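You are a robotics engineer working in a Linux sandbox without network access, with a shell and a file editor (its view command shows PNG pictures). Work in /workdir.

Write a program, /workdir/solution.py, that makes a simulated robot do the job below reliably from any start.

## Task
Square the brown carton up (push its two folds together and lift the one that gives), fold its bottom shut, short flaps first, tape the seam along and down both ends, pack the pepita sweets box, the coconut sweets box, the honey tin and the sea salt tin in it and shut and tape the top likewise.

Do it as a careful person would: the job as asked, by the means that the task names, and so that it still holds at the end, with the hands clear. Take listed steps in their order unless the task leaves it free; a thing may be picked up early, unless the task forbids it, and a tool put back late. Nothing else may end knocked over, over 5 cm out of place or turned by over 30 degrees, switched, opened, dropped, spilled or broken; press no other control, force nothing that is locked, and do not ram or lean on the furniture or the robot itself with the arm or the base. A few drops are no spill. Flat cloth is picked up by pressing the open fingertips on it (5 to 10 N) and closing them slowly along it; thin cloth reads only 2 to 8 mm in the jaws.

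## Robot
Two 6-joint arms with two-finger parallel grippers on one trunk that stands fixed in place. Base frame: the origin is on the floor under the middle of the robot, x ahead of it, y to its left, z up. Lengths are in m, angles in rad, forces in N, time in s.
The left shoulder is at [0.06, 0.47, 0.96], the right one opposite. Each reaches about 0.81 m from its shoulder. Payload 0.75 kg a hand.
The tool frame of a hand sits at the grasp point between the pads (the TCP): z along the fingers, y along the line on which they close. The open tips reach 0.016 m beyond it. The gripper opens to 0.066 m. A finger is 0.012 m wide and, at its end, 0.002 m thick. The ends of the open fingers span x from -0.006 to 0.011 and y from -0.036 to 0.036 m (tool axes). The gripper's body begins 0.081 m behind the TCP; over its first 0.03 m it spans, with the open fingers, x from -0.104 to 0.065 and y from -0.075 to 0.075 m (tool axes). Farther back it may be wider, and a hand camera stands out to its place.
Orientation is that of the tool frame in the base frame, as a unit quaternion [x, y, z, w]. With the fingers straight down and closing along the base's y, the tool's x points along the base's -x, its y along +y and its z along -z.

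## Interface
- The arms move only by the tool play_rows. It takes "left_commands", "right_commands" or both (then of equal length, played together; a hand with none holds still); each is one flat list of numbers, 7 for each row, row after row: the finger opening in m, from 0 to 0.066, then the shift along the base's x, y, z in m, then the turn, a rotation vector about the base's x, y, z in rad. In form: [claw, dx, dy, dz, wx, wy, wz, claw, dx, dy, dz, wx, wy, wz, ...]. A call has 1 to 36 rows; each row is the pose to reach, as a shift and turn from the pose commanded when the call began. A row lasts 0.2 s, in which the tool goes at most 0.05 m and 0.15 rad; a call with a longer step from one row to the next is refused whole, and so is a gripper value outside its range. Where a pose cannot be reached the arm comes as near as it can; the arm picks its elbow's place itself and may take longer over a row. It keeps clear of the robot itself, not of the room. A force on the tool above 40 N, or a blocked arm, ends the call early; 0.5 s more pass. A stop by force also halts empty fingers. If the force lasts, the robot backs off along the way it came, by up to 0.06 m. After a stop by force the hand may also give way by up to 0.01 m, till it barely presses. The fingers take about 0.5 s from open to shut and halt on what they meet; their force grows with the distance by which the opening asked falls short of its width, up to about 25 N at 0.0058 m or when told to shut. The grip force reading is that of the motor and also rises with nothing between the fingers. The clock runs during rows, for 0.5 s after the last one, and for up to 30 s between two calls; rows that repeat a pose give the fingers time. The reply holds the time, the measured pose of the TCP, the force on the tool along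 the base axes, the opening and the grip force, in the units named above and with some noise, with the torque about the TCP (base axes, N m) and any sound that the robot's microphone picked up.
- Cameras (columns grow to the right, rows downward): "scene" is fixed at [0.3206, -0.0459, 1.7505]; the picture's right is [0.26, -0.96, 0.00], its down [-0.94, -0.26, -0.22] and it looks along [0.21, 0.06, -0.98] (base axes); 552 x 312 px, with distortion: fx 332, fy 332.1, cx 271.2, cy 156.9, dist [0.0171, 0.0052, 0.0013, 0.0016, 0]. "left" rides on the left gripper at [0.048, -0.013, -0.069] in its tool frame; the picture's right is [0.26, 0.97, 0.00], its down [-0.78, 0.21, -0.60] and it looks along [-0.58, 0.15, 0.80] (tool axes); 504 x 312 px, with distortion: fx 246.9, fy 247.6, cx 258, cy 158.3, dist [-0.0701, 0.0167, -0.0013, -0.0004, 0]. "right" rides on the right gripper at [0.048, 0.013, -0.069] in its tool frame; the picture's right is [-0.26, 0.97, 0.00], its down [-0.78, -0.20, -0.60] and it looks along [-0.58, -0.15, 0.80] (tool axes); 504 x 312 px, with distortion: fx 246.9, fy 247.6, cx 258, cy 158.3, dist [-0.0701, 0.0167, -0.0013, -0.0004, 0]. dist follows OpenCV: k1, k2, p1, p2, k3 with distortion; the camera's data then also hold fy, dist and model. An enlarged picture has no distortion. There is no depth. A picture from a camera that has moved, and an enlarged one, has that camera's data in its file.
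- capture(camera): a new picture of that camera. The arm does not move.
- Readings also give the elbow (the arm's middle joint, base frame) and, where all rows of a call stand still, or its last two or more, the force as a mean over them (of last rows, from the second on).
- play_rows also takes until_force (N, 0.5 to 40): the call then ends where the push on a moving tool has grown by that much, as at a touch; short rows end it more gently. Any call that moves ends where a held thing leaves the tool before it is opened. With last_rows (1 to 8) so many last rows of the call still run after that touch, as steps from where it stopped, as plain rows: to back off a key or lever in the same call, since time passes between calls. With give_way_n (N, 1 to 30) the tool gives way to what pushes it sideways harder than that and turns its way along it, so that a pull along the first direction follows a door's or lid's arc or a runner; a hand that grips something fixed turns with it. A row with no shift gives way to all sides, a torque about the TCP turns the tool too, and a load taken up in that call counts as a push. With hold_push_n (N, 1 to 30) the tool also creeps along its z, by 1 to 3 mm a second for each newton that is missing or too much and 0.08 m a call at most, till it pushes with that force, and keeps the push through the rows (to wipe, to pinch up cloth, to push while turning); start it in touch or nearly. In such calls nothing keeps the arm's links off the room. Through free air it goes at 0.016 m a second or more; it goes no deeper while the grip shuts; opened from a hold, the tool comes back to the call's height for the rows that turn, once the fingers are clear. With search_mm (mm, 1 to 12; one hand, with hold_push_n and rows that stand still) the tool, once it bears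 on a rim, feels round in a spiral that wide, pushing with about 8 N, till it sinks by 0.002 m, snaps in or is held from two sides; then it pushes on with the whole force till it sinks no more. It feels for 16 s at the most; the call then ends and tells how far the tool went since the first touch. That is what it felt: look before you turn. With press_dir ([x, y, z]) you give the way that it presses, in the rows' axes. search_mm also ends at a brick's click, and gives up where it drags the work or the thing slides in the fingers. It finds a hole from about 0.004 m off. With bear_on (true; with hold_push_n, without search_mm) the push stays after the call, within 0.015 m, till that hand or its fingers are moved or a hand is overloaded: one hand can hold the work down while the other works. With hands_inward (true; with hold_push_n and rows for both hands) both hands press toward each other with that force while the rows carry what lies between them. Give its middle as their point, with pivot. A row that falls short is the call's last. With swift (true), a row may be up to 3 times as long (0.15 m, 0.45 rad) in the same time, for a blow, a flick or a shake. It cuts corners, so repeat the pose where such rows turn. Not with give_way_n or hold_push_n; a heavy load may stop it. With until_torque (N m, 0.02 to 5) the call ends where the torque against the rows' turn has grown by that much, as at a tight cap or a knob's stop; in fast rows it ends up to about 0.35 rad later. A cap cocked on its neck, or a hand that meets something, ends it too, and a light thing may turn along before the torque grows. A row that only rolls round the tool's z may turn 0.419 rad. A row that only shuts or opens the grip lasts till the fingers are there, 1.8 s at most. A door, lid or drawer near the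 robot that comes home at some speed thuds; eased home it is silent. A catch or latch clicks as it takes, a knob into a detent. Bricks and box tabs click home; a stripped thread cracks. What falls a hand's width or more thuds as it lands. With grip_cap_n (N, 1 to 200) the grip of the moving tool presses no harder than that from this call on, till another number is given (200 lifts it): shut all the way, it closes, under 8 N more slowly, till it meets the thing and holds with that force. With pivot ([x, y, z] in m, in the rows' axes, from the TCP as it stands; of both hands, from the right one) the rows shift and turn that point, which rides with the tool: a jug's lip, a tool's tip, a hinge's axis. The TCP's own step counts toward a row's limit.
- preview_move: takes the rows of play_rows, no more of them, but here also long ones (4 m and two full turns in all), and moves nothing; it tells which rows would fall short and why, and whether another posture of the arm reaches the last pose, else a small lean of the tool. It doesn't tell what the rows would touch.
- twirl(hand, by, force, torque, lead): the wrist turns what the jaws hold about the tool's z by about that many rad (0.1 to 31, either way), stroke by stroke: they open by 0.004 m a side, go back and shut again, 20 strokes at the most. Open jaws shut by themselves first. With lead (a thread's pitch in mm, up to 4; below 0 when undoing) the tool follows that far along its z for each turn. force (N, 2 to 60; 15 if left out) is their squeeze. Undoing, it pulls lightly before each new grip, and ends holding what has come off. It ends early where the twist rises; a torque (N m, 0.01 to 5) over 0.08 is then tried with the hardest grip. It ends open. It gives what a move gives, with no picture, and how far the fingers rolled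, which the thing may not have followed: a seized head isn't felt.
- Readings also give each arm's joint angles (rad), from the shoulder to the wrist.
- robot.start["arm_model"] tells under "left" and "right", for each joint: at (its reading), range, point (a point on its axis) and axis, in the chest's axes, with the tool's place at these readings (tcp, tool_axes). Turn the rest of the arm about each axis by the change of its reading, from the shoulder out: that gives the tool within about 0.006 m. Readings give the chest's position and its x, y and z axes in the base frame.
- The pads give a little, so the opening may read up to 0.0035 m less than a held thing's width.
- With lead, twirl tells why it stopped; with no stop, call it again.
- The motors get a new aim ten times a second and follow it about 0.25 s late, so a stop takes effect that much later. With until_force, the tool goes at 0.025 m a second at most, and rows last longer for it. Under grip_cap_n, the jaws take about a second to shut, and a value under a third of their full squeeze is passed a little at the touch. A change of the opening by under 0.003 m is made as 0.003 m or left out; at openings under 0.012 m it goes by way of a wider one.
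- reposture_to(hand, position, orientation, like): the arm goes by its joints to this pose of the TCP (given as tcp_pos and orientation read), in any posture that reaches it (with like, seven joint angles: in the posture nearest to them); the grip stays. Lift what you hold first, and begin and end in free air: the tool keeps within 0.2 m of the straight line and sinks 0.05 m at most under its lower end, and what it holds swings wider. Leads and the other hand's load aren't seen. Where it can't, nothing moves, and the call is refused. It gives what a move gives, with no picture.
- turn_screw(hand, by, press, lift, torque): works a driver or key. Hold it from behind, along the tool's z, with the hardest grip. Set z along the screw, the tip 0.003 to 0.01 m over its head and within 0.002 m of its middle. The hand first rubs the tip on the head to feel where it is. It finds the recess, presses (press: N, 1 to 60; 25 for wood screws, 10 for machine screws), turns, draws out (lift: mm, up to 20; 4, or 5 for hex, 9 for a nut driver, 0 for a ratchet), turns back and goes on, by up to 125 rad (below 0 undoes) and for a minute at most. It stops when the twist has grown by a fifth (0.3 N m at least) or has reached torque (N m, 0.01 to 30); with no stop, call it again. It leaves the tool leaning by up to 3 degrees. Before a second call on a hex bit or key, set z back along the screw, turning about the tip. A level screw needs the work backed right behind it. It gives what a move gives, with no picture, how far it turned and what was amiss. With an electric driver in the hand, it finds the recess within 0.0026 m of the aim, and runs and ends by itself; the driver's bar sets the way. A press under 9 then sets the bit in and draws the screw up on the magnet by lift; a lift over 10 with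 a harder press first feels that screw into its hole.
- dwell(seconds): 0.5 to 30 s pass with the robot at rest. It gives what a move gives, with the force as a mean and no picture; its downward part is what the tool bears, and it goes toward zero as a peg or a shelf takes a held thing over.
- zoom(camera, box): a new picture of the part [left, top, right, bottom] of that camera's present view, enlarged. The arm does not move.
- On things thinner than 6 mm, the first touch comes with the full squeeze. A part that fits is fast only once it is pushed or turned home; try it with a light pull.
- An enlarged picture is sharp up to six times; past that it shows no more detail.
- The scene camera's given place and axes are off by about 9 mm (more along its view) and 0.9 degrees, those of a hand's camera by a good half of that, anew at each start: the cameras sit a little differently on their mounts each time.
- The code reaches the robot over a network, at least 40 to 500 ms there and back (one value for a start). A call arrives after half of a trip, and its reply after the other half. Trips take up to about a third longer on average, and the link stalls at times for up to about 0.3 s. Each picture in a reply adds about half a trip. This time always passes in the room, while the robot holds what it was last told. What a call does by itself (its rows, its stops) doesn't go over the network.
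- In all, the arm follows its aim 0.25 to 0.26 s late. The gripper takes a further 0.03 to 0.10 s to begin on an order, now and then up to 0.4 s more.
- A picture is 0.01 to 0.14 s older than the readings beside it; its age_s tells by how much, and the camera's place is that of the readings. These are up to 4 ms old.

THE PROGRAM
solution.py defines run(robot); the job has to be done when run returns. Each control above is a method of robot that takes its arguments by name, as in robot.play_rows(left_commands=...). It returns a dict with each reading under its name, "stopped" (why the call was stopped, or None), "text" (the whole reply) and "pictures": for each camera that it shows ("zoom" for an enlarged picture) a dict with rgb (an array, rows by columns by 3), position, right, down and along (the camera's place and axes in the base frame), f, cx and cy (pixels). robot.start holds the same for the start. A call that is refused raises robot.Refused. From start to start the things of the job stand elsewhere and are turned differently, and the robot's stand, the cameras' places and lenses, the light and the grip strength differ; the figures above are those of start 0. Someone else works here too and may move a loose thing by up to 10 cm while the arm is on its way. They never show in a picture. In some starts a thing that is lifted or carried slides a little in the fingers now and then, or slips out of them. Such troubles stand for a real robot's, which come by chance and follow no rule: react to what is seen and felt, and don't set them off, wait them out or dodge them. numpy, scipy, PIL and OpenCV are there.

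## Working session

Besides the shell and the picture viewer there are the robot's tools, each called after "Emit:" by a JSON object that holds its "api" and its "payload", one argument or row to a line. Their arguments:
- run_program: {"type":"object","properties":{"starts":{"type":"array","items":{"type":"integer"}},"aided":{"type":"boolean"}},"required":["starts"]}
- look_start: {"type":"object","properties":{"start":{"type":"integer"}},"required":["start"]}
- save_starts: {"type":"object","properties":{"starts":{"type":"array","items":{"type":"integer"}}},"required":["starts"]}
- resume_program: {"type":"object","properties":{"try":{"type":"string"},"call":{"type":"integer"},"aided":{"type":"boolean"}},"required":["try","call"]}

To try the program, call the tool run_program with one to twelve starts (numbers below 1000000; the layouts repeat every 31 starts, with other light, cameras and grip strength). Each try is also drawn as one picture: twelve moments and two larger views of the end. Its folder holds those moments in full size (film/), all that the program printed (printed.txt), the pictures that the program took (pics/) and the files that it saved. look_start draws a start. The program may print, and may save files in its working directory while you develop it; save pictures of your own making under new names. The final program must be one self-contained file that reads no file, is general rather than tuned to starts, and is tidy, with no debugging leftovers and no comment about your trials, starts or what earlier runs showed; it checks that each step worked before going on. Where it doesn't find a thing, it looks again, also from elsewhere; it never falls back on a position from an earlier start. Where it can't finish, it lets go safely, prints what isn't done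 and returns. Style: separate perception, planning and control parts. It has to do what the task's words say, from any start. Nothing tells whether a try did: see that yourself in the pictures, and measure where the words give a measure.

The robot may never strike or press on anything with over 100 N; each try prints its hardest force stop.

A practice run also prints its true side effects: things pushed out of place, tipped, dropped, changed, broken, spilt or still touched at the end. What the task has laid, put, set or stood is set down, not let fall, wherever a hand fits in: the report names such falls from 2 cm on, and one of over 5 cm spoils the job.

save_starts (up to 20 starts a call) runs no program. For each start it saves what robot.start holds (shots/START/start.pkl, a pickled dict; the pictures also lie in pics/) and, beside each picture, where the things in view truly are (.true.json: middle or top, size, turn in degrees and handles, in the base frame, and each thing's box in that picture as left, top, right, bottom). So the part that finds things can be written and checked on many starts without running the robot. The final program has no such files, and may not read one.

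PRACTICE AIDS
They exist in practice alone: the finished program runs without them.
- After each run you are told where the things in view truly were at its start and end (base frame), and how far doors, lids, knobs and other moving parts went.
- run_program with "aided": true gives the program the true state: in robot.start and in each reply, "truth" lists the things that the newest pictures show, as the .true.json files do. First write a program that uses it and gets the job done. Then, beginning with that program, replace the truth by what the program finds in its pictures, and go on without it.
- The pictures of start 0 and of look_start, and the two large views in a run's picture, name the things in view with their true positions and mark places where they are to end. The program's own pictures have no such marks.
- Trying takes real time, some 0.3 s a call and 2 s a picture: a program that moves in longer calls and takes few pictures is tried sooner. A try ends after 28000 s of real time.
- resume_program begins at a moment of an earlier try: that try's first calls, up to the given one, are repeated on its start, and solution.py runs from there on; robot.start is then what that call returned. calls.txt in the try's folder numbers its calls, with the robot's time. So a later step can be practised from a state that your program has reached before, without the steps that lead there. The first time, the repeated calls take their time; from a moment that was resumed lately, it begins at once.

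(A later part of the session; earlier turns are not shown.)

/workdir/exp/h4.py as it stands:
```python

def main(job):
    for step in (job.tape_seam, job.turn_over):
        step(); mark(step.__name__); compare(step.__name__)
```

```bash
cd /workdir; cat part/4_strokes.py part/4z_plans.py
```

```text
# ======================================================================================================
# Planning: the hands' paths for each piece of work
# ======================================================================================================

def raised(pose, height):
    return shift(z=height) @ pose


def backed(pose, distance):
    return pose @ shift(z=-distance)


def joined(*paths):
    return np.concatenate([np.reshape(path, (-1, 4, 4)) for path in paths])


def hovering(path, height=0.05):
    return joined(raised(path[0], height), path)


def slid(start, end, count=13):
    """Poses from one to another that is shifted and turned about the upright."""
    part = np.linspace(0, 1, count)
    return at(part[:, None] * place_of(end - start)) @ spun(start, 0, 0, part * yaw_of(end @ inverse(start)))


def in_fold(side, hold, wall=0.0, tilt=0.0, gap=0.0):
    """A hand's closed tips in its fold, with the right wall lifted by `wall` and the lowest one by `tilt`."""
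    (pitch, lean, along), (wall, tilt, gap) = hold, np.broadcast_arrays(np.radians(wall), np.radians(tilt), gap)
    if side == 'left':
        return shift(along, gap, CARD + 0.205 * np.sin(tilt)) @ aimed(-90, pitch, -90) @ about_y(-lean)
    tips = shift(along, -0.2 * np.cos(tilt) - 0.14 * np.cos(wall) - gap, CARD + 0.005 * np.sin(tilt) + 0.14 * np.sin(wall))
    return tips @ aimed(90, pitch, 90) @ about_y(-lean)


# Steeper or more leaning hands would meet the fold's upper lip before their tips are in its groove.
FOLD_HOLDS = [(pitch, lean, along) for pitch, lean in ((50, 0), (48, 12), (48, -12), (54, 0), (47, 24), (52, 12))
              for along in (-0.02, -0.038)]
LIFTED = 78                # so far the right wall is lifted, which leaves room for the left hand
OVERBENT = 137             # so far the creases are bent for them to spring back to square


def opening_up(side, hold, flat):
    return hovering(flat @ in_fold(side, hold, (2, 2, 45, LIFTED), gap=(0.014, 0, 0, 0)), 0.03)


def overbending(side, holds, flat, bed):
    """A hand's path as the opened carton is brought to the bed, bent past square there and let go."""
    return joined(flat @ in_fold(side, holds[0], LIFTED, 25),
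                  bed @ in_fold(side, holds[1], (LIFTED, LIFTED, LIFTED, 82, 87, 87),
                                (35, OVERBENT - LIFTED, 35, 18, 6, 6), (0, 0, 0, 0, 0, 0.012)))


def squaring(side, holds, flat, bed):
    return joined(opening_up(side, holds[0], flat), overbending(side, holds, flat, bed))


def pressing_flat(lean):
    return shift(-0.02, -0.15, 2.8 * CARD) @ aimed(0, 90 - lean)


# From the flat carton's frame to that of the squared one, which lies with its bottom toward the robot.
LYING = shift(0, -0.1, HALF_WIDE + CARD / 2) @ about_y(-90) @ about_z(90)
ON_FLAPS, ON_BOTTOM = HALF_HIGH + FLAP, HALF_HIGH + CARD


def pinch(carton, flap, along, depth, lean, roll):
    """A hand that has a flap between its fingers, in the carton's frame."""
    hinge = at(moved(carton.shear, [place_of(HINGES[flap])])[0]) @ about_z(90 * flap - carton.skew * (1 - flap % 2))
    return hinge @ about_y(-carton.upper[flap]) @ shift(0, along, FLAP - depth) @ aimed(90, 90 - lean, roll)


PINCH_LEANS = (-20, 0.005), (-30, 0), (-40, -0.005), (-48, -0.015)


def standing_up(lying, standing):
    """The carton's poses as it is tipped up over its far edge while it is brought round to where it is to stand."""
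    part = np.linspace(0, 1, 19)
    tip = 90 * np.minimum(part * 1.3, 1)
    yaw = wrapped(yaw_of(standing) - yaw_of(lying))
    middle = place_of(lying) + part[:, None] * place_of(standing - lying)
    middle[:, 2] = (standing[2, 3] + ON_FLAPS * (np.sin(np.radians(tip)) - 1)
                    + (HALF_WIDE + CARD / 2) * np.cos(np.radians(tip)))
    return at(middle) @ about_z(yaw * part ** 2) @ at(-place_of(lying)) @ lying @ about_x(tip)


def on_flap(flap, angle, radius, along=0.0):
    """The point on a flap's outer face, as a pose with the carton's axes."""
    return at(place_of(HINGES[flap] @ about_y(-np.asarray(angle)) @ shift(0.003, along, radius)))


def against_flap(pose, flap, angle):
    return -(pose @ HINGES[flap] @ about_y(-angle))[:3, 0]


FINGER_TAPER = 0.445       # how fast a finger thickens from its tip

# A push on an upright flap's face would shove the light carton away, so the closed fingers' sloping side bears down
# on its edge. Each row: the flap's angle, where on it they bear, how far their tips jut beyond that, and their pitch.
NEAR_FOLD = ((0, 0.082, 0.02, 4), (0, FLAP, 0.02, 4), (28, FLAP, 0.016, 12), (42, FLAP, 0.016, 20),
             (58, FLAP, 0.016, 23), (75, FLAP, 0.016, 25), (92, FLAP, 0.016, 29))
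LONG_FOLD = NEAR_FOLD[:2] + tuple((angle, FLAP, 0.019, pitch) for angle, pitch in ((28, 12), (42, 20), (58, 23), (75, 25), (89, 26)))
FAR_FOLD = ((0, 0.082, 0.02, 40), (0, FLAP, 0.02, 40), (28, FLAP, 0.02, 33), (42, FLAP, 0.02, 35),
            (58, FLAP, 0.018, 44), (75, 0.054, 0, 54), (90, 0.052, 0, 64))
SHORT_PUSHES = np.outer((0, 4, 9, 7, 5, 5, 6), -Z)
LONG_PUSHES = np.outer((0, 5, 11, 9, 8, 7, 8), -Z) + np.outer((0, 0, 2, 2, 1.5, 1, 0), -X)      # in the hinge's axes


def folding(flap, rows, along, yaw, roll):
    angle, radius, beyond, pitch = np.transpose(rows)
    return hovering(on_flap(flap, angle, radius, along) @ aimed(yaw, pitch) @ shift(-FINGER_TAPER * beyond, 0, beyond)
                    @ about_z(roll), 0.03)


def easing_off(path):
    """The way back from a fold, on which the flap rises without the tips catching on its edge."""
    return raised(path[:-5:-1], vec(0.003, 0.01, 0.02, 0.035))


ASTRIDE = 0.055            # the opening of a hand that stands astride a wall or a flap


def nipping(lean, side):
    """The right hand comes down astride the near wall, where it can nip the near flap against that wall.

    It leans toward the robot, and a little to one side so that its camera clears the long flaps.
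    """
    hand = about_y(-lean) @ aimed(90, 90 + 8 * side, 90 + 90 * side)
    inner_tips = shift(vec(0.022, 0.04, 0.047, 0.046, 0.039) - HALF_LONG, -0.022 * side,
                       vec(0.06, 0.045, 0.028, 0.003, -0.022) + HALF_HIGH - CARD)
    return hovering(inner_tips @ hand @ shift(y=-side * ASTRIDE / 2), 0.03)


PRESSING = vec(24, 42, 58, 75, 90)       # the angles through which a flap that has sprung back is pressed down again


def backing(yaw):
    """The left hand's closed tips stand at the near wall, so that the carton cannot slide toward the robot."""
    return shift(-HALF_LONG - vec(0.025, 0.003), -0.022, 0.03) @ aimed(yaw, 28, -90)


def holding_far_short(pitch):
    """The right hand stands astride the right flap, and its inner finger brings the far flap down."""
    tip = on_flap(FAR, PRESSING + 4, 0.052, -0.028)
    return hovering(tip @ aimed(0, pitch - (90 - PRESSING) / 5) @ shift(y=-ASTRIDE / 2), 0.035)


def folding_left_long(yaw):
    """The left hand creases the left flap, lets it rise and presses it down again with its tips short of the seam."""
    crease = folding(LEFT, LONG_FOLD, 0.04, yaw, -90)
    return joined(crease, easing_off(crease), on_flap(LEFT, PRESSING, 0.053, 0.04) @ aimed(yaw, 35, -90))


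def across_seam(yaw):
    """The left hand's closed fingers lie on both long flaps."""
    return hovering([shift(-0.058, -0.016, HALF_HIGH + 0.003) @ aimed(yaw, 26, -90)], 0.02)


def beside_seam(yaw):
    return hovering([shift(-0.02, 0.046, HALF_HIGH + 0.003) @ aimed(yaw, 30, -90)], 0.02)


# The hand on the tape gun's handle, in the gun's frame. The deeper the grip, the more twist it bears.
ON_HANDLE = shift(-0.045, -0.018, -0.027) @ aimed(0, 90)
GUN_MASS, GUN_BALANCE = 0.5, moved(inverse(ON_HANDLE), [(0.02, -0.005, 0)])[0]
CARRIED_GUN = tuple((*moved(inverse(ON_HANDLE), [(x, y, 0)])[0], radius) for x, y, radius in (
    (0.038, 0.0095, 0.054), (0.135, -0.04, 0.024), (0.1, -0.03, 0.03), (-0.1, -0.018, 0.017), (-0.14, -0.018, 0.017)))


def hoisting(gun):
    """The lying tape gun's poses as it is rolled upright on its roller's end, so that it cannot droop."""
    roll = np.linspace(0, 90, 16)
    turns = about_x(roll) @ about_z(-np.interp(roll, (0, 40, 90), (0, 45, 70)))
    foot = ROLLER @ shift(z=-GUN_HALF_THICK)
    lift = ROLLER_RADIUS * length(turns[:, :2, 2]) + np.interp(roll, (60, 90), (0, 0.04))
    return gun @ foot @ shift(z=lift) @ turns @ inverse(foot)


def roller_at(x, z, pitch, y=0.0):
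    """The tape gun's pose in the carton's frame, its roller at x along the seam and z over the shut face."""
    return shift(x, y, z + HALF_HIGH + 0.003) @ about_y(pitch) @ about_x(90) @ inverse(ROLLER)


# The legs of the tape gun's stroke, with the roller's places as for roller_at.
TAPE_STROKE = {'to the far wall': [(0.13, 0.03, 56), (0.131, -0.02, 68), (0.126, -0.056, 80), (0.121, -0.056, 80)],
               'up': [(0.113, -0.056, 81), (0.113, -0.038, 77), (0.113, -0.018, 69), (0.113, 0.002, 60)],
               'to the top': [(0.117, 0.004, 58), (0.115, 0.028, 46), (0.092, 0.028, 44), (0.092, 0.018, 44)],
               'over': [(x, 0.012, 44) for x in (0.092, 0.075, 0.045, 0.015)],
               'along': [(x, 0.012, 42) for x in (0.015, -0.02, -0.06, -0.096)],
               'to the near wall': [(-0.1, 0.015, 42), (-0.128, 0.013, 36), (-0.128, -0.001, 34), (-0.12, -0.001, 34)],
               'down': [(-0.113, 0, 34), (-0.113, -0.018, 34)],
               'cut': [(-0.113, -0.036, 34), (-0.113, -0.052, 34), (-0.114, -0.054, 50), (-0.118, -0.054, 61)],
               'off': [(-0.142, -0.054, 58), (-0.142, 0.06, 55)]}


def taping():
    return roller_at(*np.transpose(sum(TAPE_STROKE.values(), []))) @ ON_HANDLE


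def carrying_gun(spot, carton_pose):
    """The hand's way from over the spot where the tape gun is hoisted to the stroke's start, and back from its end."""
    over = raised(hoisting(spot)[-1], 0.02)
    beside = carton_pose @ shift(y=-0.15)
    return (joined(over, beside @ roller_at(0.03, 0.035, 75)) @ ON_HANDLE,
            joined(beside @ roller_at(-0.04, 0.05, 62), over) @ ON_HANDLE)


BALANCE = -0.011           # the height of the half shut carton's centre of mass


def pivoting(yaw, pitch):
    """The left hand's closed tips, which come to the left wall for the carton to turn on."""
    return hovering(shift(0, HALF_WIDE + vec(0.025, 0.002), BALANCE) @ aimed(yaw, pitch))


def driving(pitch):
    """The right hand's open tips, which come to the right wall to turn the carton."""
    return hovering(shift(0, -HALF_WIDE - vec(0.025, 0.002), BALANCE) @ aimed(90, pitch, 180))


def turning_over(side, path, start, end, sense):
    """A hand's way on from the end of its path at the wall: up, half a turn, down and off again."""
    hand = shift(z=-BALANCE) @ path[-1]
    first, last = start @ shift(z=BALANCE), end @ shift(z=-BALANCE - 0.002)
    frames = joined([raised(first, 0.06)] * 7, raised(last, 0.035), last, last, raised(last, 0.05))
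    hands = np.array([hand] * len(frames))
    if side == 'right':
        hands[:7] = at(place_of(hand)) @ aimed(90, 0, 180 + sense * np.linspace(0, 180, 7))
        hands[7:] = hand @ about_z(180)
    hands[-2:, 1, 3] = path[0][1, 3]
    return frames @ hands


class Stroke(NamedTuple):
    """A piece of work for one hand, with the paths in the carton's frame that would do it, the best first."""

    side: str
    opening: float
    paths: list
    carried: tuple = ()


SEALING = {
    'tape the seam': Stroke('right', 0.023, [taping()], CARRIED_GUN),
    'fold the far flap': Stroke('right', 0, [folding(FAR, FAR_FOLD, (yaw - 5) / 700, yaw, 90) for yaw in (5, 15)]),
    'fold the near flap': Stroke('left', 0, [folding(NEAR, NEAR_FOLD, 0.008, yaw, -90) for yaw in (-10, -18, -26)]),
    'nip the near flap': Stroke('right', ASTRIDE, [nipping(lean, side) for lean in (4, 12) for side in (1, -1)]),
    'back the carton': Stroke('left', 0, [backing(yaw) for yaw in (-20, -35, -45)]),
    'hold the far flap': Stroke('right', ASTRIDE, [holding_far_short(pitch) for pitch in (78, 72)]),
    'fold the left flap': Stroke('left', 0, [folding_left_long(yaw) for yaw in (-90, -75, -62, -52)]),
    'fold the right flap': Stroke('right', 0, [folding(RIGHT, LONG_FOLD, 0.03, yaw, 90) for yaw in (90, 75)]),
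    'hold the flaps': Stroke('left', 0, [across_seam(yaw) for yaw in (-72, -62, -52)]),
    'hold the carton': Stroke('left', 0, [beside_seam(yaw) for yaw in (-85, -70, -55)]),
}
STROKES = {
    **SEALING,
    'bear the carton': Stroke('left', 0, [pivoting(yaw, pitch) for pitch in (14, 22, 30) for yaw in (-90, -75, -60)]),
    'turn the carton': Stroke('right', OPEN, [driving(pitch) for pitch in (12, 20, 28)]),
}


HULL = np.array(list(itertools.product(np.linspace(-0.105, 0.105, 7), np.linspace(-0.075, 0.075, 5),
                                       (-ON_FLAPS, -ON_BOTTOM, 0.03, ON_FLAPS))))


def by_nearness(poses, start):
    """Upright poses, ordered by how little they are shifted and turned from the start."""
    return sorted(poses, key=lambda pose: length(place_of(pose - start)[:2])
                  + 0.002 * abs(wrapped(yaw_of(pose) - yaw_of(start))))


def grid(xs, ys, z, yaws):
    return [upright(x, y, z, yaw) for x, y, yaw in itertools.product(xs, ys, yaws)]


class Plans:
    """Chooses, among the ways to do a piece of work, one that suits this room."""

    def __init__(self, planner, table_z, table_front):
        self.planner, self.table_z, self.table_front = planner, table_z, table_front

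    def ease(self, side, path, opening=0.0, touching=('carton',), carried=()):
        return self.planner.rated(side, path, opening, touching, carried)[0]

    def room(self, poses, overhang=0.0):
        """The ease with which the carton fits on the table in these poses."""
        points = moved(poses, HULL)
        low = points[..., 2] < self.table_z + 0.02
        return min(self.planner.distances(points, ('table', 'carton')).min() / 0.025,
                   (points[low][:, 0].min(initial=9) - self.table_front + overhang + 0.015) / 0.02)

    def stroke_ease(self, stroke, path):
        return self.ease(stroke.side, path, stroke.opening, ('carton', 'tape gun')[:1 + bool(stroke.carried)],
                         stroke.carried)

    def stroke(self, name, pose):
        return easiest(STROKES[name].paths, lambda path: self.stroke_ease(STROKES[name], pose @ path), name)

    def work_ease(self, pose):
        """The ease of shutting and taping the carton in this pose, and of turning it over if it stands on its flaps."""
        on_flaps = pose[2, 3] - self.table_z > 0.1
        strokes = (STROKES if on_flaps else SEALING).values()
        return least(itertools.chain([self.room(pose, 0 if on_flaps else 0.02)], (
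            most(self.stroke_ease(stroke, pose @ path) for path in stroke.paths) for stroke in strokes)))

    def work_pose(self, height):
        poses = grid(np.arange(0.38, 0.58, 0.015), np.arange(-0.22, -0.03, 0.02), self.table_z + height,
                     range(-24, 13, 6))
        return easiest(by_nearness(poses, upright(0.44, -0.1, 0, -4)), self.work_ease, 'work on the carton')

    def stand_up_paths(self, lying, standing, twists=(0,)):
        """The right hand's paths to stand the carton up. A twisted pinch first turns the carton as it lies."""
        for twist in twists:
            edge = place_of(lying.pose @ pinch(lying, NEAR, 0, 0.012, 0, 0))
            poses = standing_up(at(edge) @ about_z(twist) @ at(-edge) @ lying.pose, standing)
            if self.room(poses[1:], 0.05) > 0.2:
                for roll, (lean, along) in itertools.product((0, 180), PINCH_LEANS):
                    yield poses @ pinch(lying, NEAR, along, 0.022, lean, roll)

    def stand_up(self, lying, standing):
        return easiest(self.stand_up_paths(lying, standing, (0, -8, -15, 8)), lambda path: 1.5 * self.pinch_ease(path),
                       'stand the carton up')

    def pinch_ease(self, path):
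        return self.ease('right', joined(backed(path[0], 0.045), path), 0.04)

    def fold_ease(self, side, path):
        return min(self.ease(side, path) / 0.45, 1)

    def dragging_flat(self, flat):
        """The right hand's path to bring the flat carton where both hands get at its folds, or None if they do."""
        def ease(pose):
            corners = moved(pose @ FLAT_CARTON[0][1], FLAT_CARTON[0][0].edges[:, 0])
            return least(itertools.chain(
                [(moved(pose, [(0, -0.17, 0)])[0, 0] - self.table_front - 0.07) / 0.01,
                 1 if pose is flat else self.planner.distances(corners, ('table', 'carton')).min() / 0.02],
                (most(self.fold_ease(side, opening_up(side, hold, pose)) for hold in FOLD_HOLDS) for side in SIDES)))

        steps = np.arange(-0.12, 0.121, 0.02)
        pose = easiest([flat] + by_nearness(np.array(grid(steps, steps, 0, [0])) @ flat, flat), ease, 'open the carton')
        if pose is not flat:
            return easiest([slid(flat, pose) @ pressing_flat(lean) for lean in (0, 10, 20)],
                           lambda path: self.ease('right', hovering(path), OPEN), 'move the flat carton')
        return None

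    def squaring(self, flat, standing):
        """Where to slide the opened carton so that it can be stood up, and each hand's hold in its fold."""
        holds = {side: [(hold, later) for hold in FOLD_HOLDS if self.fold_ease(side, opening_up(side, hold, flat)) > 0.2
                        for later in (hold, (52, 18, hold[2]), (54, 30, hold[2]))] for side in SIDES}

        def eases(bed):
            yield self.room(standing_up(bed @ LYING, standing), 0.04)
            yield 2 * most(map(self.pinch_ease, self.stand_up_paths(Carton(bed @ LYING), standing)))
            for side in SIDES:
                yield most(self.fold_ease(side, squaring(side, hold, flat, bed)) for hold in holds[side])

        beds = grid(np.arange(0.4, 0.57, 0.02), np.arange(-0.24, -0.05, 0.03), self.table_z, (-24, -12, 0, 12))
        bed = easiest([flat] + by_nearness(np.array(beds) @ shift(y=0.1), flat), lambda bed: least(eases(bed)),
                      'square the carton up')
        return bed, {side: easiest(holds[side], lambda hold: self.fold_ease(side, squaring(side, hold, flat, bed)),
                                   'hold the folds') for side in SIDES}

    def shifting(self, carton, end):
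        """The right hand's path as it slides the standing carton by one of its flaps."""
        return easiest([slid(carton.pose, end) @ pinch(carton, flap, 0, 0.04 - 0.0006 * abs(lean), lean, roll)
                        for lean in (0, 18, -18, 30, -30) for flap in (RIGHT, NEAR) for roll in (0, 180)],
                       self.pinch_ease, 'shift the carton')

    def gun_room(self, poses):
        points = moved(poses, np.vstack([moved(pose, solid.corners) for solid, pose in TAPE_GUN]))
        return min(self.planner.distances(points, ('table', 'tape gun')).min() / 0.03,
                   (poses[..., 0, 3].min() - self.table_front - 0.03) / 0.02)

    def gun_aside(self, gun):
        """A place for the tape gun that leaves more room for the work."""
        return easiest([spun(gun, dx, dy, 0) for dy in (-0.11, -0.08, -0.05) for dx in (0, -0.04, 0.04)], lambda spot: min(
            self.gun_room(spot), self.ease('right', slid(gun, spot) @ ON_HANDLE, 0.05, ['tape gun'])), 'move the tape gun')

    def hoisting_spot(self, gun, carton_pose):
        """Where to slide the tape gun so that it can be hoisted and carried through the whole stroke."""
        def eases(spot):
            there, back = carrying_gun(spot, carton_pose)
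            yield self.gun_room(slid(gun, spot, 4)[1:])
            yield self.ease('right', joined(slid(gun, spot), hoisting(spot)) @ ON_HANDLE, 0.03, ['tape gun'])
            yield 2 * self.ease('right', there, 0.03, ['tape gun'], CARRIED_GUN)
            yield 2 * self.ease('right', back, 0.03, ['tape gun'], CARRIED_GUN)
            yield 4 * self.ease('right', joined(hoisting(spot) @ ON_HANDLE, there, carton_pose @ taping(), back),
                                0.03, ['tape gun', 'carton'])

        spots = grid(np.arange(0.34, 0.59, 0.04), np.arange(-0.68, -0.35, 0.04), gun[2, 3], (-30, -15, 0, 15))
        return easiest([gun] + by_nearness(spots, gun), lambda spot: least(eases(spot)), 'take up the tape gun')

    def turning(self, start):
        """Where the carton is set down once it is turned over, and each hand's path in two parts."""
        def paths(name, end):
            side = STROKES[name].side
            return [(start @ path, turning_over(side, path, start, end, sense))
                    for path in STROKES[name].paths for sense in (1, -1)[:1 + (side == 'right')]]

        def ease(name, parts):
            return self.stroke_ease(STROKES[name], joined(*parts))

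        names, steps = ('bear the carton', 'turn the carton'), np.arange(-0.06, 0.061, 0.02)
        below = raised(start, ON_BOTTOM - ON_FLAPS)
        end = easiest(by_nearness(np.array(grid(steps, steps, 0, [0])) @ below, below), lambda end: least(itertools.chain(
            [self.room(end, 0.01)], (1.5 * most(ease(name, parts) for parts in paths(name, end)) for name in names))),
            'turn the carton over')
        return end, {STROKES[name].side: easiest(paths(name, end), lambda parts: ease(name, parts), name) for name in names}
```

```bash
cd /workdir; tools/mk exp/h4.py 68/9:308 68/2:296; cat tools/dev.py
```

```text
# ---------------------------------------------------------------- development only
import base64, io, pickle, sys, time, traceback, zlib
np.set_printoptions(precision=3, suppress=True, linewidth=200)
DEV = dict(n=0, log=[], truth={}, marks={}, t=0)


class _P(pickle.Pickler):
    def persistent_id(self, o):
        if isinstance(o, Spy): return 'robot'
        if isinstance(o, type) and globals().get(o.__name__) is o and o.__module__ == Rig.__module__: return o.__name__
        if isinstance(o, np.ndarray) and o.size > 100000: return 'none'


class _U(pickle.Unpickler):
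    def persistent_load(self, k): return DEV['robot'] if k == 'robot' else None if k == 'none' else globals()[k]


def freeze(o):
    b = io.BytesIO(); _P(b).dump(o); return zlib.compress(b.getvalue())


def thaw(b): return _U(io.BytesIO(zlib.decompress(b))).load()


def where():
    return '>'.join('%s:%d' % (f.name, f.lineno) if f.lineno > JOB_LINE else f.name for f in traceback.extract_stack() if f.filename == Rig.play.__code__.co_filename and f.lineno < DEV_LINE and f.name not in ('run', 'call', 'play', 'follow', '<listcomp>'))


class Spy:
    def __init__(s, robot):
        s.r, s.start, s.Refused = robot, robot.start, robot.Refused
        s.note('start', {}, robot.start)

    def note(s, name, kw, r):
        for t in r.get('truth', []): DEV['truth'][t['name'].replace('brown carton ', '')] = t
        e = {k: v for k, v in r.items() if k not in ('pictures', 'text', 'arm_model')}
        DEV['t'] = r.get('t', DEV['t'])
        e.update(n=DEV['n'], name=name, where=where())
        if 'job' in DEV: e['arms'] = {k: (a.goal, a.pose, a.push, a.opening) for k, a in DEV['job'].rig.arms.items() if 'left_tcp_pos' not in r or a.read(r) is None}
        DEV['log'].append(e)

    def __getattr__(s, name):
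        def f(**kw):
            DEV['n'] += 1
            try: r = getattr(s.r, name)(**kw)
            except s.Refused as e:
                print(DEV['n'], 'REFUSED', name, str(e)[:200], where()); raise
            s.note(name, kw, r)
            return r
        return f


def mark(tag):
    DEV['marks'][DEV['n']] = freeze((DEV['job'], DEV['truth'])); DEV['log'][-1].setdefault('tags', []).append(tag)


def angles(T):
    return ' '.join(''.join(w[0] for w in n.replace('brown carton ', '').replace('back', 'K').split()).upper() + '=%d' % round(t['now']) for n, t in sorted(T.items()) if 'now' in t and abs(t['now']) > 1 and 'back wall' not in n and 'right wall' not in n)


def state(tag=''):
    T = {t['name']: t for t in DEV['log'][-1].get('truth', [])}; j = DEV['job']
    print(DEV['n'], tag, angles(T), *[(a.force.round(0).astype(int), (place_of(a.pose - a.goal) * 1e3).round().astype(int))[k] for a in (j.left, j.right) for k in (0, 1)])


def compare(tag=''):
    j = DEV['job']; T = DEV['truth']; c = j.carton; t = T.get('brown carton')
    out = '%d t%d %s' % (DEV['n'], DEV['t'], tag)
    if c is not None and t: out += ' carton %s yaw %.1f sk %.0f fl %s | true %s %.1f %s' % (place_of(c.pose), yaw_of(c.pose), c.skew, np.round(c.upper).astype(int), vec(*t['centre']), t['yaw'], angles(T))
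    else: out += ' ' + ' '.join('%s %s' % (n[:3], np.r_[1e3 * (place_of(p @ shift(y=-.1 * (n == 'carton'))) - T[m]['centre'])[:2], wrapped(yaw_of(p) - T[m]['yaw'], 90) * ('tin' not in n)].round().astype(int)) for n, p in j.lookout.poses.items() for m in [{'carton': 'brown carton', 'tape gun': 'red tape gun'}.get(n, n)] if m in T) + ' table %.3f %.3f' % (j.lookout.table_z, j.lookout.table_front)
    print(out)


_view = Rig.view
def _logged_view(self, *a):
    v = _view(self, *a); DEV['log'][-1]['view'] = v; return v
Rig.view = _logged_view
_init = Setback.__init__
def _told(self, *a):
    _init(self, *a); print(DEV['n'], 'SETBACK', str(self)[:160], where())
Setback.__init__ = _told


def run(robot):
    RESUME = min(globals()['RESUME'], key=lambda r: abs(r[2] - robot.start['t']), default=None)
    DEV['n'] = RESUME[0] if RESUME else 0
    robot = DEV['robot'] = Spy(robot)
    if RESUME and RESUME[1]:
        job, DEV['truth'] = thaw(base64.b64decode(RESUME[1]))
    else:
        if 'scene' not in robot.start['pictures']:
            robot.start = {**robot.start, 'pictures': robot.capture(camera='scene')['pictures']}
        job = Job(robot)
    DEV['job'] = job
    try:
        main(job) if 'main' in globals() else job.run()
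    except Exception:
        print(''.join(traceback.format_exc().splitlines(True)[-7:]) * (sys.exc_info()[0] is not Setback))
    finally:
        mark('end')
        for e in DEV['log']:
            if 'view' in e: e['view']._colours = {}
        open('log.bin', 'wb').write(freeze((DEV['log'], DEV['marks'])))
        print('calls', DEV['n'], 't', DEV['t'])
```

Emit:
{"api": "resume_program", "payload": {
  "try": "068_start9",
  "call": 308,
  "aided": true
}}

```text
start 9: the program ran to its end; ended at 665 s after 134 calls; force stops 0; side effects: none; picture: runs/070_start9/film.png
truly, at the start (base frame, m): pepita sweets box middle [0.494, 0.118, 0.753], turned 83.0 degrees; brown carton inside top [0.504, -0.182, 0.803], turned -85.0 degrees; coconut sweets box middle [0.596, 0.217, 0.758], turned 91.0 degrees; honey tin middle [0.59, 0.112, 0.759], turned 87.0 degrees; sea salt tin middle [0.5, 0.223, 0.759], turned 87.0 degrees; brown carton left bottom flap middle [0.464, -0.155, 0.738], turned to 0.0 degrees (shut 90.0, open 0.0); brown carton front bottom flap middle [0.462, -0.185, 0.732], turned to 0.0 degrees (shut 90.0, open 0.0); brown carton left wall middle [0.546, -0.148, 0.738], turned to 2.0 degrees (shut 90.0, open 0.0); brown carton back bottom flap middle [0.474, -0.325, 0.741], turned to 0.0 degrees (shut 90.0, open 0.0); brown carton back wall middle [0.56, -0.318, 0.741], turned to 178.0 degrees (shut 90.0, open 0.0); brown carton left top flap middle [0.628, -0.142, 0.738], turned to 0.0 degrees (shut 90.0, open 0.0); brown carton front top flap middle [0.634, -0.171, 0.732], turned to 0.0 degrees (shut 90.0, open 0.0)
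truly, at the end (base frame, m): brown carton middle [0.58, -0.018, 0.782], turned -9.0 degrees; pepita sweets box middle [0.494, 0.118, 0.753], turned 83.0 degrees; brown carton inside top [0.569, -0.089, 0.738], turned -9.0 degrees; coconut sweets box middle [0.596, 0.217, 0.758], turned 91.0 degrees; honey tin middle [0.59, 0.112, 0.759], turned 87.0 degrees; sea salt tin middle [0.5, 0.223, 0.759], turned 87.0 degrees; brown carton left top flap middle [0.471, -0.073, 0.865], turned to -0.0 degrees (shut 90.0, open 0.0); brown carton back top flap middle [0.563, -0.161, 0.869], turned to -0.5 degrees (shut 90.0, open 0.0); brown carton left wall middle [0.471, -0.073, 0.782], turned to 87.4 degrees (shut 90.0, open 0.0); brown carton front top flap middle [0.58, -0.019, 0.869], turned to 1.1 degrees (shut 90.0, open 0.0); brown carton back wall middle [0.563, -0.161, 0.782], turned to 92.6 degrees (shut 90.0, open 0.0); brown carton left bottom flap middle [0.507, -0.077, 0.736], turned to 89.9 degrees (shut 90.0, open 0.0); parts board middle [0.545, 0.165, 0.734], turned 87.0 degrees; brown carton right top flap middle [0.672, -0.105, 0.865], turned to 0.0 degrees (shut 90.0, open 0.0); brown carton back bottom flap middle [0.569, -0.125, 0.732], turned to 90.2 degrees (shut 90.0, open 0.0); brown carton right wall middle [0.672, -0.106, 0.782], turned to 87.4 degrees (shut 90.0, open 0.0)
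truly, parts that move: brown carton left bottom flap turns from 90 (shut) to 0 (open) degrees: 0 at the start, 0 to 90 on the way, 89.9 at the end; brown carton front bottom flap turns from 90 (shut) to 0 (open) degrees: 0 at the start, 0 to 90.3 on the way, 90.3 at the end; brown carton left wall turns from 90 (shut) to 0 (open) degrees: 2 at the start, 2 to 87.5 on the way, 87.4 at the end; brown carton back bottom flap turns from 90 (shut) to 0 (open) degrees: 0 at the start, 0 to 90.4 on the way, 90.2 at the end; brown carton back wall turns from 90 (shut) to 0 (open) degrees: 178 at the start, 92.5 to 178 on the way, 92.6 at the end; brown carton left top flap turns from 90 (shut) to 0 (open) degrees: 0 at the start, 0 to 0 on the way, -0 at the end; brown carton front top flap turns from 90 (shut) to 0 (open) degrees: 0 at the start, 0 to 2.7 on the way, 1.1 at the end; brown carton right bottom flap turns from 90 (shut) to 0 (open) degrees: 90 at the start, 90 to 90 on the way, 90 at the end
312 t466 before tape carton [ 0.54  -0.106  0.851] yaw -11.2 sk 2 fl [88 88 82 90] | true [ 0.554 -0.041  0.851] 168.0 KBF=90 FBF=90 LBF=90 LW=87 RBF=90
332 hoisted 0.0201 KBF=90 FBF=89 LBF=90 RBF=90 [ 0 -1 12] [0 0 0] [ 1  0 -6] [-2  2 -5]
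felt 1.8 0.0201 3.3,3.3,4.0,4.5,4.5,4.8,tw12 [ 0 -3  4] 236 ; 4.6,5.0,tw13 [ 1  0 -4] 239 rip; 4.5,5.3,tw13 [ 1 -1  2] 239 riprip; 3.5,4.7,4.4,7.2,tw19 [-4 -2  5] 254 ripriprip; [0.554, -0.04, 0.851]
6.4,8.7,tw1 [-3  2  3] 195 ; 7.6,8.1,9.2,tw2 [ 1 -1  1] 198 rip; 7.4,9.1,tw3 [-2  1 -1] 201 riprip; 7.4,8.2,tw4 [ 1 -1  0] 201 ripriprip; [0.554, -0.04, 0.851]
7.0,9.3,tw4 [-1  0  1] 205 ; 8.0,8.1,8.0,9.7,tw6 [-1  0  0] 208 riprip; 8.2,8.9,tw7 [0 1 3] 208 ripriprip; 8.9,tw7 [1 1 3] 208 ripripriprip; [0.554, -0.038, 0.851]
2.9,4.0,4.1,5.2,tw-5 [7 1 0] 226 ; 3.0,4.2,5.8,tw-7 [ 7  0 -1] 232 riprip; [0.554, -0.038, 0.851]
3.2,5.2,tw-8 [5 1 0] 236 riprip; 4.6,5.8,tw-9 [ 4 -1 -2] 236 riprip; 2.3,4.6,3.7,4.5,5.5,tw-15 [-5  1 -2] 242 ripripsnap; off ripripsnap
418 t616 tape_seam carton [ 0.543 -0.103  0.851] yaw -9.6 sk 2 fl [87 79 82 89] | true [ 0.555 -0.036  0.851] 170.0 KBF=90 FBF=90 FTF=2 LBF=90 LW=88 RBF=90
428 squeezed KBF=90 FBF=90 FTF=1 LBF=90 LW=88 RBF=90 [1 9 0] [2 2 1] [-3 -9  1] [ 1 -3 -1]
430 turned KBF=90 FBF=90 FTF=1 LBF=90 LW=87 RBF=90 [-1 10  2] [0 1 2] [-4 -9  1] [ 1 -2  1]
442 t664 turn_over carton [ 0.575 -0.084  0.784] yaw -8.7 sk -3 fl [ 0  1  0 -1] | true [ 0.58  -0.018  0.782] -9.0 KBF=90 FBF=90 FTF=1 LBF=90 LW=87 RBF=90
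calls 442 t 664.8
```

```bash
cd /workdir; cat part/0_geometry.py part/3_planning.py
```

```text
"""Square up a flat carton, tape its bottom shut, pack four things in it and tape its top shut.

The file has five parts: geometry and the robot's model, perception, planning, control and the job.
Lengths are in m, forces in N, joint angles in rad and all other angles in degrees. A pose is a
4 x 4 matrix in the base frame, a path is an array of poses, and a hand's pose is that of the point
between its fingertips.
"""
import contextlib
import itertools
import math
from typing import NamedTuple

import cv2
import numpy as np
from scipy import sparse
from scipy.sparse.csgraph import dijkstra
from scipy.spatial.transform import Rotation

# ======================================================================================================
# Geometry and the robot's model
# ======================================================================================================

X, Y, Z = np.eye(3)


def vec(*values):
    return np.array(values, float)


def length(v):
    return np.linalg.norm(v, axis=-1)


def unit(v):
    return v / (length(v)[..., None] + 1e-12)


def wrapped(angle, period=360):
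    return (angle + period / 2) % period - period / 2


def shift(x=0.0, y=0.0, z=0.0):
    pose = np.zeros(np.broadcast(x, y, z).shape + (4, 4)) + np.eye(4)
    pose[..., 0, 3], pose[..., 1, 3], pose[..., 2, 3] = x, y, z
    return pose


def at(point):
    return shift(*np.moveaxis(np.asarray(point, float), -1, 0))


def _about(i, j, angle):
    pose = np.zeros(np.shape(angle) + (4, 4)) + np.eye(4)
    cos, sin = np.cos(np.radians(angle)), np.sin(np.radians(angle))
    pose[..., i, i], pose[..., j, j], pose[..., j, i], pose[..., i, j] = cos, cos, sin, -sin
    return pose


def about_x(angle):
    return _about(1, 2, angle)


def about_y(angle):
    return _about(2, 0, angle)


def about_z(angle):
    return _about(0, 1, angle)


def turned(rotation_vector):
    pose = np.zeros(np.shape(rotation_vector)[:-1] + (4, 4)) + np.eye(4)
    pose[..., :3, :3] = Rotation.from_rotvec(rotation_vector).as_matrix()
    return pose


def place_of(pose):
    return pose[..., :3, 3]


def turn_of(pose):
    return Rotation.from_matrix(pose[..., :3, :3]).as_rotvec()


def yaw_of(pose):
    return math.degrees(math.atan2(pose[1, 0], pose[0, 0]))


def inverse(pose):
    return np.linalg.inv(pose)


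def moved(pose, points):
    """The points (n x 3) as each of the poses places them."""
    return np.asarray(points) @ np.swapaxes(pose[..., :3, :3], -1, -2) + pose[..., None, :3, 3]


def aimed(azimuth, pitch, roll=0.0):
    """A hand that points to the azimuth and down by the pitch; unrolled, its camera is underneath."""
    return about_z(azimuth) @ about_y(90 + np.asarray(pitch)) @ about_z(roll)


def filled_in(paths, step, turn):
    """Paths of equal length with poses put in, so that no step is over `step` m or `turn` degrees."""
    paths = [np.asarray(path) for path in paths]
    shifts = [np.diff(place_of(path), axis=0) for path in paths]
    turns = [turn_of(path[1:] @ inverse(path[:-1])) for path in paths]
    counts = np.maximum(length(np.array(shifts)) / step, np.degrees(length(np.array(turns))) / turn)
    counts = np.maximum(np.ceil(counts.max(axis=0) - 1e-6), 1).astype(int)
    leg = np.repeat(np.arange(len(counts)), counts)
    part = np.concatenate([np.arange(1, n + 1) / n for n in counts])[:, None]
    result = []
    for path, along, around in zip(paths, shifts, turns):
        poses = turned(around[leg] * part) @ path[leg]
        poses[:, :3, 3] = place_of(path[leg]) + along[leg] * part
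        result.append(np.concatenate([path[:1], poses]))
    return result


OPEN = 0.066
FINGERTIPS = shift(0.002, 0, 0.016)
JOINT_LOW = vec(-3.054, -1.815, 0.35, -3.054, -1.833, -3.054)
JOINT_HIGH = vec(3.054, 1.222, 2.9, 3.054, 2.199, 3.054)
JOINT_GIVE = vec(14, 2.6, 2.85, 12.4, 7.3, 10) * 1e-3      # rad per N m
JOINT_DRAG = vec(5, 10.3, 7, 3.2, 2.5, 5) * 1e-3           # rad by which friction holds a joint back
LINK_MASSES = ((1, 0.8, (0.042, 0, 0.21)), (2, 0.75, (0, 0, 0.18)), (6, 0.8, (-0.02, 0, -0.121)))


class Kinematics:
    """One arm's geometry, with the errors of its mount and of its joints' zeros."""

    UPPER_ARM = shift(0.0595, 0, 0.3)
    FOREARM = shift(0, 0, 0.3)
    HAND = shift(0, 0, 0.1998) @ FINGERTIPS

    def __init__(self, side, errors=np.zeros(12)):
        self.mirror = -1.0 if side == 'left' else 1.0
        self.signs = vec(self.mirror, 1, 1, self.mirror, 1, self.mirror)
        self.zeros = errors[:6]
        self.mount = at(vec(0.06, -0.47 * self.mirror, 0.96) + errors[6:9]) @ turned(errors[9:12])

    def links(self, q):
        """The poses of the six joints and of the hand."""
        a = np.moveaxis(np.degrees((q + self.zeros) * self.signs), -1, 0)
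        steps = (self.mount @ about_z(a[0]), about_y(a[1]), self.UPPER_ARM @ about_y(a[2]),
                 self.FOREARM @ about_z(a[3]), about_y(a[4]), about_z(a[5]), self.HAND)
        return list(itertools.accumulate(steps, np.matmul))

    def hand(self, q):
        return self.links(q)[6]

    def postures(self, hand):
        """The two sets of joint angles that reach each pose; not numbers where it is out of reach."""
        wrist = inverse(self.mount) @ hand @ inverse(self.HAND)
        x, y, z = np.moveaxis(place_of(wrist), -1, 0)
        upper, fore, kink = math.hypot(0.0595, 0.3), 0.3, math.atan2(0.0595, 0.3)
        cos = (x * x + y * y + z * z - upper ** 2 - fore ** 2) / (2 * upper * fore)
        bend = np.arccos(np.where(np.abs(cos) <= 1, cos, np.nan))
        waist = np.arctan2(y, x)
        lean = np.arctan2(np.hypot(x, y), z) - np.arctan2(fore * np.sin(bend), upper + fore * cos)
        rest = about_y(-np.degrees(lean + bend)) @ about_z(-np.degrees(waist)) @ wrist
        both = [np.stack([waist, lean - kink, bend + kink,
                          np.arctan2(k * rest[..., 1, 2], k * rest[..., 0, 2]),
                          k * np.arccos(np.clip(rest[..., 2, 2], -1, 1)),
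                          np.arctan2(k * rest[..., 2, 1], -k * rest[..., 2, 0])], -1) for k in (1, -1)]
        return np.array(both) * self.signs - self.zeros

    def torques(self, links, link, point, force):
        """What a force at a point of one link does to the joints."""
        joints = np.stack(links[:6], -3)
        axes = np.stack([joints[..., i, :3, k] for i, k in enumerate((2, 1, 1, 2, 1, 2))], -2)
        levers = moved(links[link], [point]) - place_of(joints)
        moments = np.cross(levers, np.asarray(force)[..., None, :])
        return (moments * axes).sum(-1) * self.signs * (np.arange(6) <= link)

    def balls(self, q, opening, carried=()):
        """Centres and radii of balls that cover the arm, and what it carries, at each posture."""
        fingers = [(x, side * (opening / 2 + y), z, r) for side in (-1, 1) for x, y, z, r in (
            (0, 0.002, -0.006, 0.006), (-0.001, 0.005, -0.021, 0.010),
            (-0.002, 0.009, -0.043, 0.017), (-0.002, 0.01, -0.071, 0.025))]
        rail = [(-0.017, y, -0.101, 0.027) for y in (-0.055, -0.02, 0.02, 0.055)]
        body = [(-0.057, 0, -0.136, 0.03), (-0.092, 0, -0.131, 0.032), (0.046, 0.013 * self.mirror, -0.086, 0.02),
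                (0, 0, -0.14, 0.04), (0, 0, -0.18, 0.04), (0, 0, -0.216, 0.042)]
        upper_arm = [(0, 0, z, 0.055) for z in (0.05, 0.13, 0.21, 0.29)]
        forearm = [(0, 0, 0, 0.06)] + [(0, 0, z, 0.042) for z in (0.07, 0.13, 0.19, 0.25)]
        links = self.links(q)
        groups = [(links[1], np.array(upper_arm)), (links[2], np.array(forearm)),
                  (links[6], np.array(fingers + rail + body + list(carried)))]
        return (np.concatenate([moved(pose, group[:, :3]) for pose, group in groups], -2),
                np.concatenate([group[:, 3] for _, group in groups]))


# ======================================================================================================
# Planning: reach, clearance and ways through free air
# ======================================================================================================

class Setback(Exception):
    """Something did not go as planned."""


SIDES = ('left', 'right')
STRAIGHT_WRIST = 0.22      # nearer than this to straight, the wrist cannot follow rows
EASY = 0.8
RESTING = vec(0.1, -0.5, 1.9, 0, 1.4, 0)
ROBOT_STAND = {'platform': ((-0.4, -0.72, 0.79), (0.18, 0.72, 0.833)), 'mast': ((-0.4, -0.2, 0.8), (0.0, 0.2, 2.0))}


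class Planner:
    """Knows what stands in the room, as boxes, and finds what the arms can do among it."""

    def __init__(self, arms):
        self.arms = arms
        self.boxes = {}
        self.random = np.random.default_rng(0)
        for name, corners in ROBOT_STAND.items():
            self.put(name, corners)

    def put(self, name, corners, pose=np.eye(4)):
        low, high = np.min(corners, 0), np.max(corners, 0)
        self.boxes[name] = [(inverse(pose @ at((low + high) / 2)), (high - low) / 2)]

    def put_shape(self, name, shape):
        self.boxes[name] = [(inverse(pose @ at(solid.corners.mean(0))), np.ptp(solid.corners, axis=0) / 2)
                            for solid, pose in shape]

    def forget(self, name):
        self.boxes.pop(name, None)

    def distances(self, points, ignored=()):
        """How far each point is from the nearest thing."""
        nearest = np.full(points.shape[:-1], np.inf)
        for name in self.boxes.keys() - set(ignored):
            for into, half in self.boxes[name]:
                beyond = np.abs(points @ into[:3, :3].T + into[:3, 3]) - half
                nearest = np.minimum(nearest, length(np.maximum(beyond, 0)) + np.minimum(beyond.max(-1), 0))
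        return nearest

    def clearance(self, side, q, opening, touching=(), other_arm=False, carried=()):
        """For each posture, the arm's least distance from the room, from itself and from the other arm."""
        arm = self.arms[side]
        centres, radii = arm.kinematics.balls(q, opening, carried or arm.carried)
        gaps = self.distances(centres, touching) - radii
        gaps[..., radii <= 0.01] += 0.02 * bool(touching)
        foot = place_of(arm.kinematics.mount) - 0.1 * Z
        own = length(centres[..., 9:, None, :] - centres[..., None, :4, :]) - radii[9:, None] - radii[:4]
        least = [gaps.min(-1), own.min((-1, -2)), (length(centres[..., 9:, :] - foot) - radii[9:]).min(-1) - 0.1]
        if other_arm:
            others, other_radii = self.arms[SIDES[side == 'left']].balls()
            least.append((length(centres[..., None, :] - others) - radii[:, None] - other_radii).min((-1, -2)) - 0.01)
        return np.min(least, 0)

    def rated(self, side, path, opening, touching=(), carried=()):
        """The ease of a hand's path, up to 1 and below 0 if it cannot be done, and the posture to begin in."""
        path = np.reshape(path, (-1, 4, 4))
        arm, options = self.arms[side], [(-9.0, -9.0, None)]
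        for q in arm.kinematics.postures(filled_in([np.concatenate([path[:1], path])], 0.02, 6)[0]):
            if np.isfinite(q).all():
                slack = min((q - JOINT_LOW).min() - 0.03, (JOINT_HIGH - q).min() - 0.03,
                            2 * (np.abs(q[:, 4]).min() - STRAIGHT_WRIST), 1 - np.abs(np.diff(q, axis=0)).max())
                ease = min(slack / 0.25, 1)
                if ease > -1:
                    ease = min(ease, self.clearance(side, q, opening, touching, carried=carried).min() / 0.02)
                options.append((ease - 0.02 * np.abs(q[0] - arm.q).max(), ease, q[0]))
        return max(options, key=lambda option: option[0])[1:]

    def route(self, side, goal):
        """Postures that lead through free air from the arm's present one to the goal."""
        arm = self.arms[side]
        ends = np.array([arm.goal_q, goal])
        end_gaps = self.clearance(side, ends, arm.opening, other_arm=True)

        def free(q, margin):
            near_ends = (end_gaps - 0.002 + 0.03 * length(q[:, None] - ends)).min(1)
            return self.clearance(side, q, arm.opening, other_arm=True) > np.minimum(margin, near_ends)

        for count, margin in ((0, 0.025), (150, 0.025), (400, 0.02), (700, 0.01)):
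            nodes = ends[0] + self.random.uniform(-0.2, 1.2, (count, 1)).clip(0, 1) * (ends[1] - ends[0])
            nodes += self.random.normal(size=(count, 6)) * self.random.uniform(0.05, 0.7, (count, 1))
            usable = ((nodes > JOINT_LOW + 0.1) & (nodes < JOINT_HIGH - 0.1)).all(1) & (np.abs(nodes[:, 4]) > 0.35)
            nodes = np.vstack([ends, nodes[usable & free(nodes, margin + 0.01)]])
            costs = length((nodes[:, None] - nodes) * [1, 1, 1, 0.5, 0.5, 0.3]) + 0.05
            checked = set()
            for _ in range(600):
                after = dijkstra(costs, indices=1, return_predecessors=True)[1]
                if after[0] < 0:
                    break
                way = [0]
                while way[-1] != 1:
                    way.append(after[way[-1]])
                for i, j in set(zip(way, way[1:])) - checked:
                    checked.add((i, j))
                    if not free(np.linspace(nodes[i], nodes[j], 2 + int(costs[i, j] / 0.03)), margin).all():
                        costs[i, j] = costs[j, i] = 0
                if costs[way[:-1], way[1:]].all():
                    return nodes[way]
        raise Setback(f'no free way for the {side} arm')

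    def viewpoints(self, side, target, near, far, count=20000):
        """Free postures in which the hand's camera has the target in sight, and the camera's places."""
        low, high = vec(-0.6, -0.9, 0.7, -2.2, 0.45, -2.6), vec(1.3, 0.8, 2.5, 2.2, 1.9, 2.6)
        q = self.random.uniform(low, high, (count, 6))
        hands = self.arms[side].kinematics.hand(q)
        eyes = moved(hands, [(0.046, 0, -0.085)])[:, 0]
        gaze = hands[:, :3, :3] @ unit(vec(-0.36, -0.08 * self.arms[side].kinematics.mirror, 0.93))
        distance = length(target - eyes)
        good = ((unit(target - eyes) * gaze).sum(1) > 0.96) & (distance > near) & (distance < far)
        good[good] = self.clearance(side, q[good], OPEN, other_arm=True) > 0.04
        return q[good], eyes[good]

    def tour(self, side, targets, stops):
        """So many viewpoints for each target, as different as can be in every joint, in a short order."""
        chosen = [self.arms[side].q]
        for q in [self.viewpoints(side, target, 0.3, 0.62, 60000)[0] for target in targets] * stops:
            chosen.append(q[length((q[:, None] - chosen) / q.std(0)).min(1).argmax()])
        ordered = [chosen.pop(0)]
        while chosen:
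            ordered.append(chosen.pop(length(np.array(chosen) - ordered[-1]).argmin()))
        return ordered[1:]


def least(eases):
    """The least of the eases, which are not worked out further than to the first that cannot be done."""
    lowest = 1.0
    for ease in eases:
        lowest = min(lowest, ease)
        if lowest <= 0:
            break
    return lowest


def most(eases):
    """The greatest of the eases, which are not worked out further than to the first easy one."""
    greatest = -9.0
    for ease in eases:
        greatest = max(greatest, ease)
        if greatest > EASY:
            break
    return greatest


def easiest(options, ease, what):
    """The first of the options that is easy, or else the easiest that can be done."""
    best, best_ease = None, 0.0
    for option in options:
        own = ease(option)
        if own > EASY:
            return option
        if own > best_ease * 1.1:
            best, best_ease = option, own
    if not best_ease:
        raise Setback(f'no room or reach to {what}')
    return best
```

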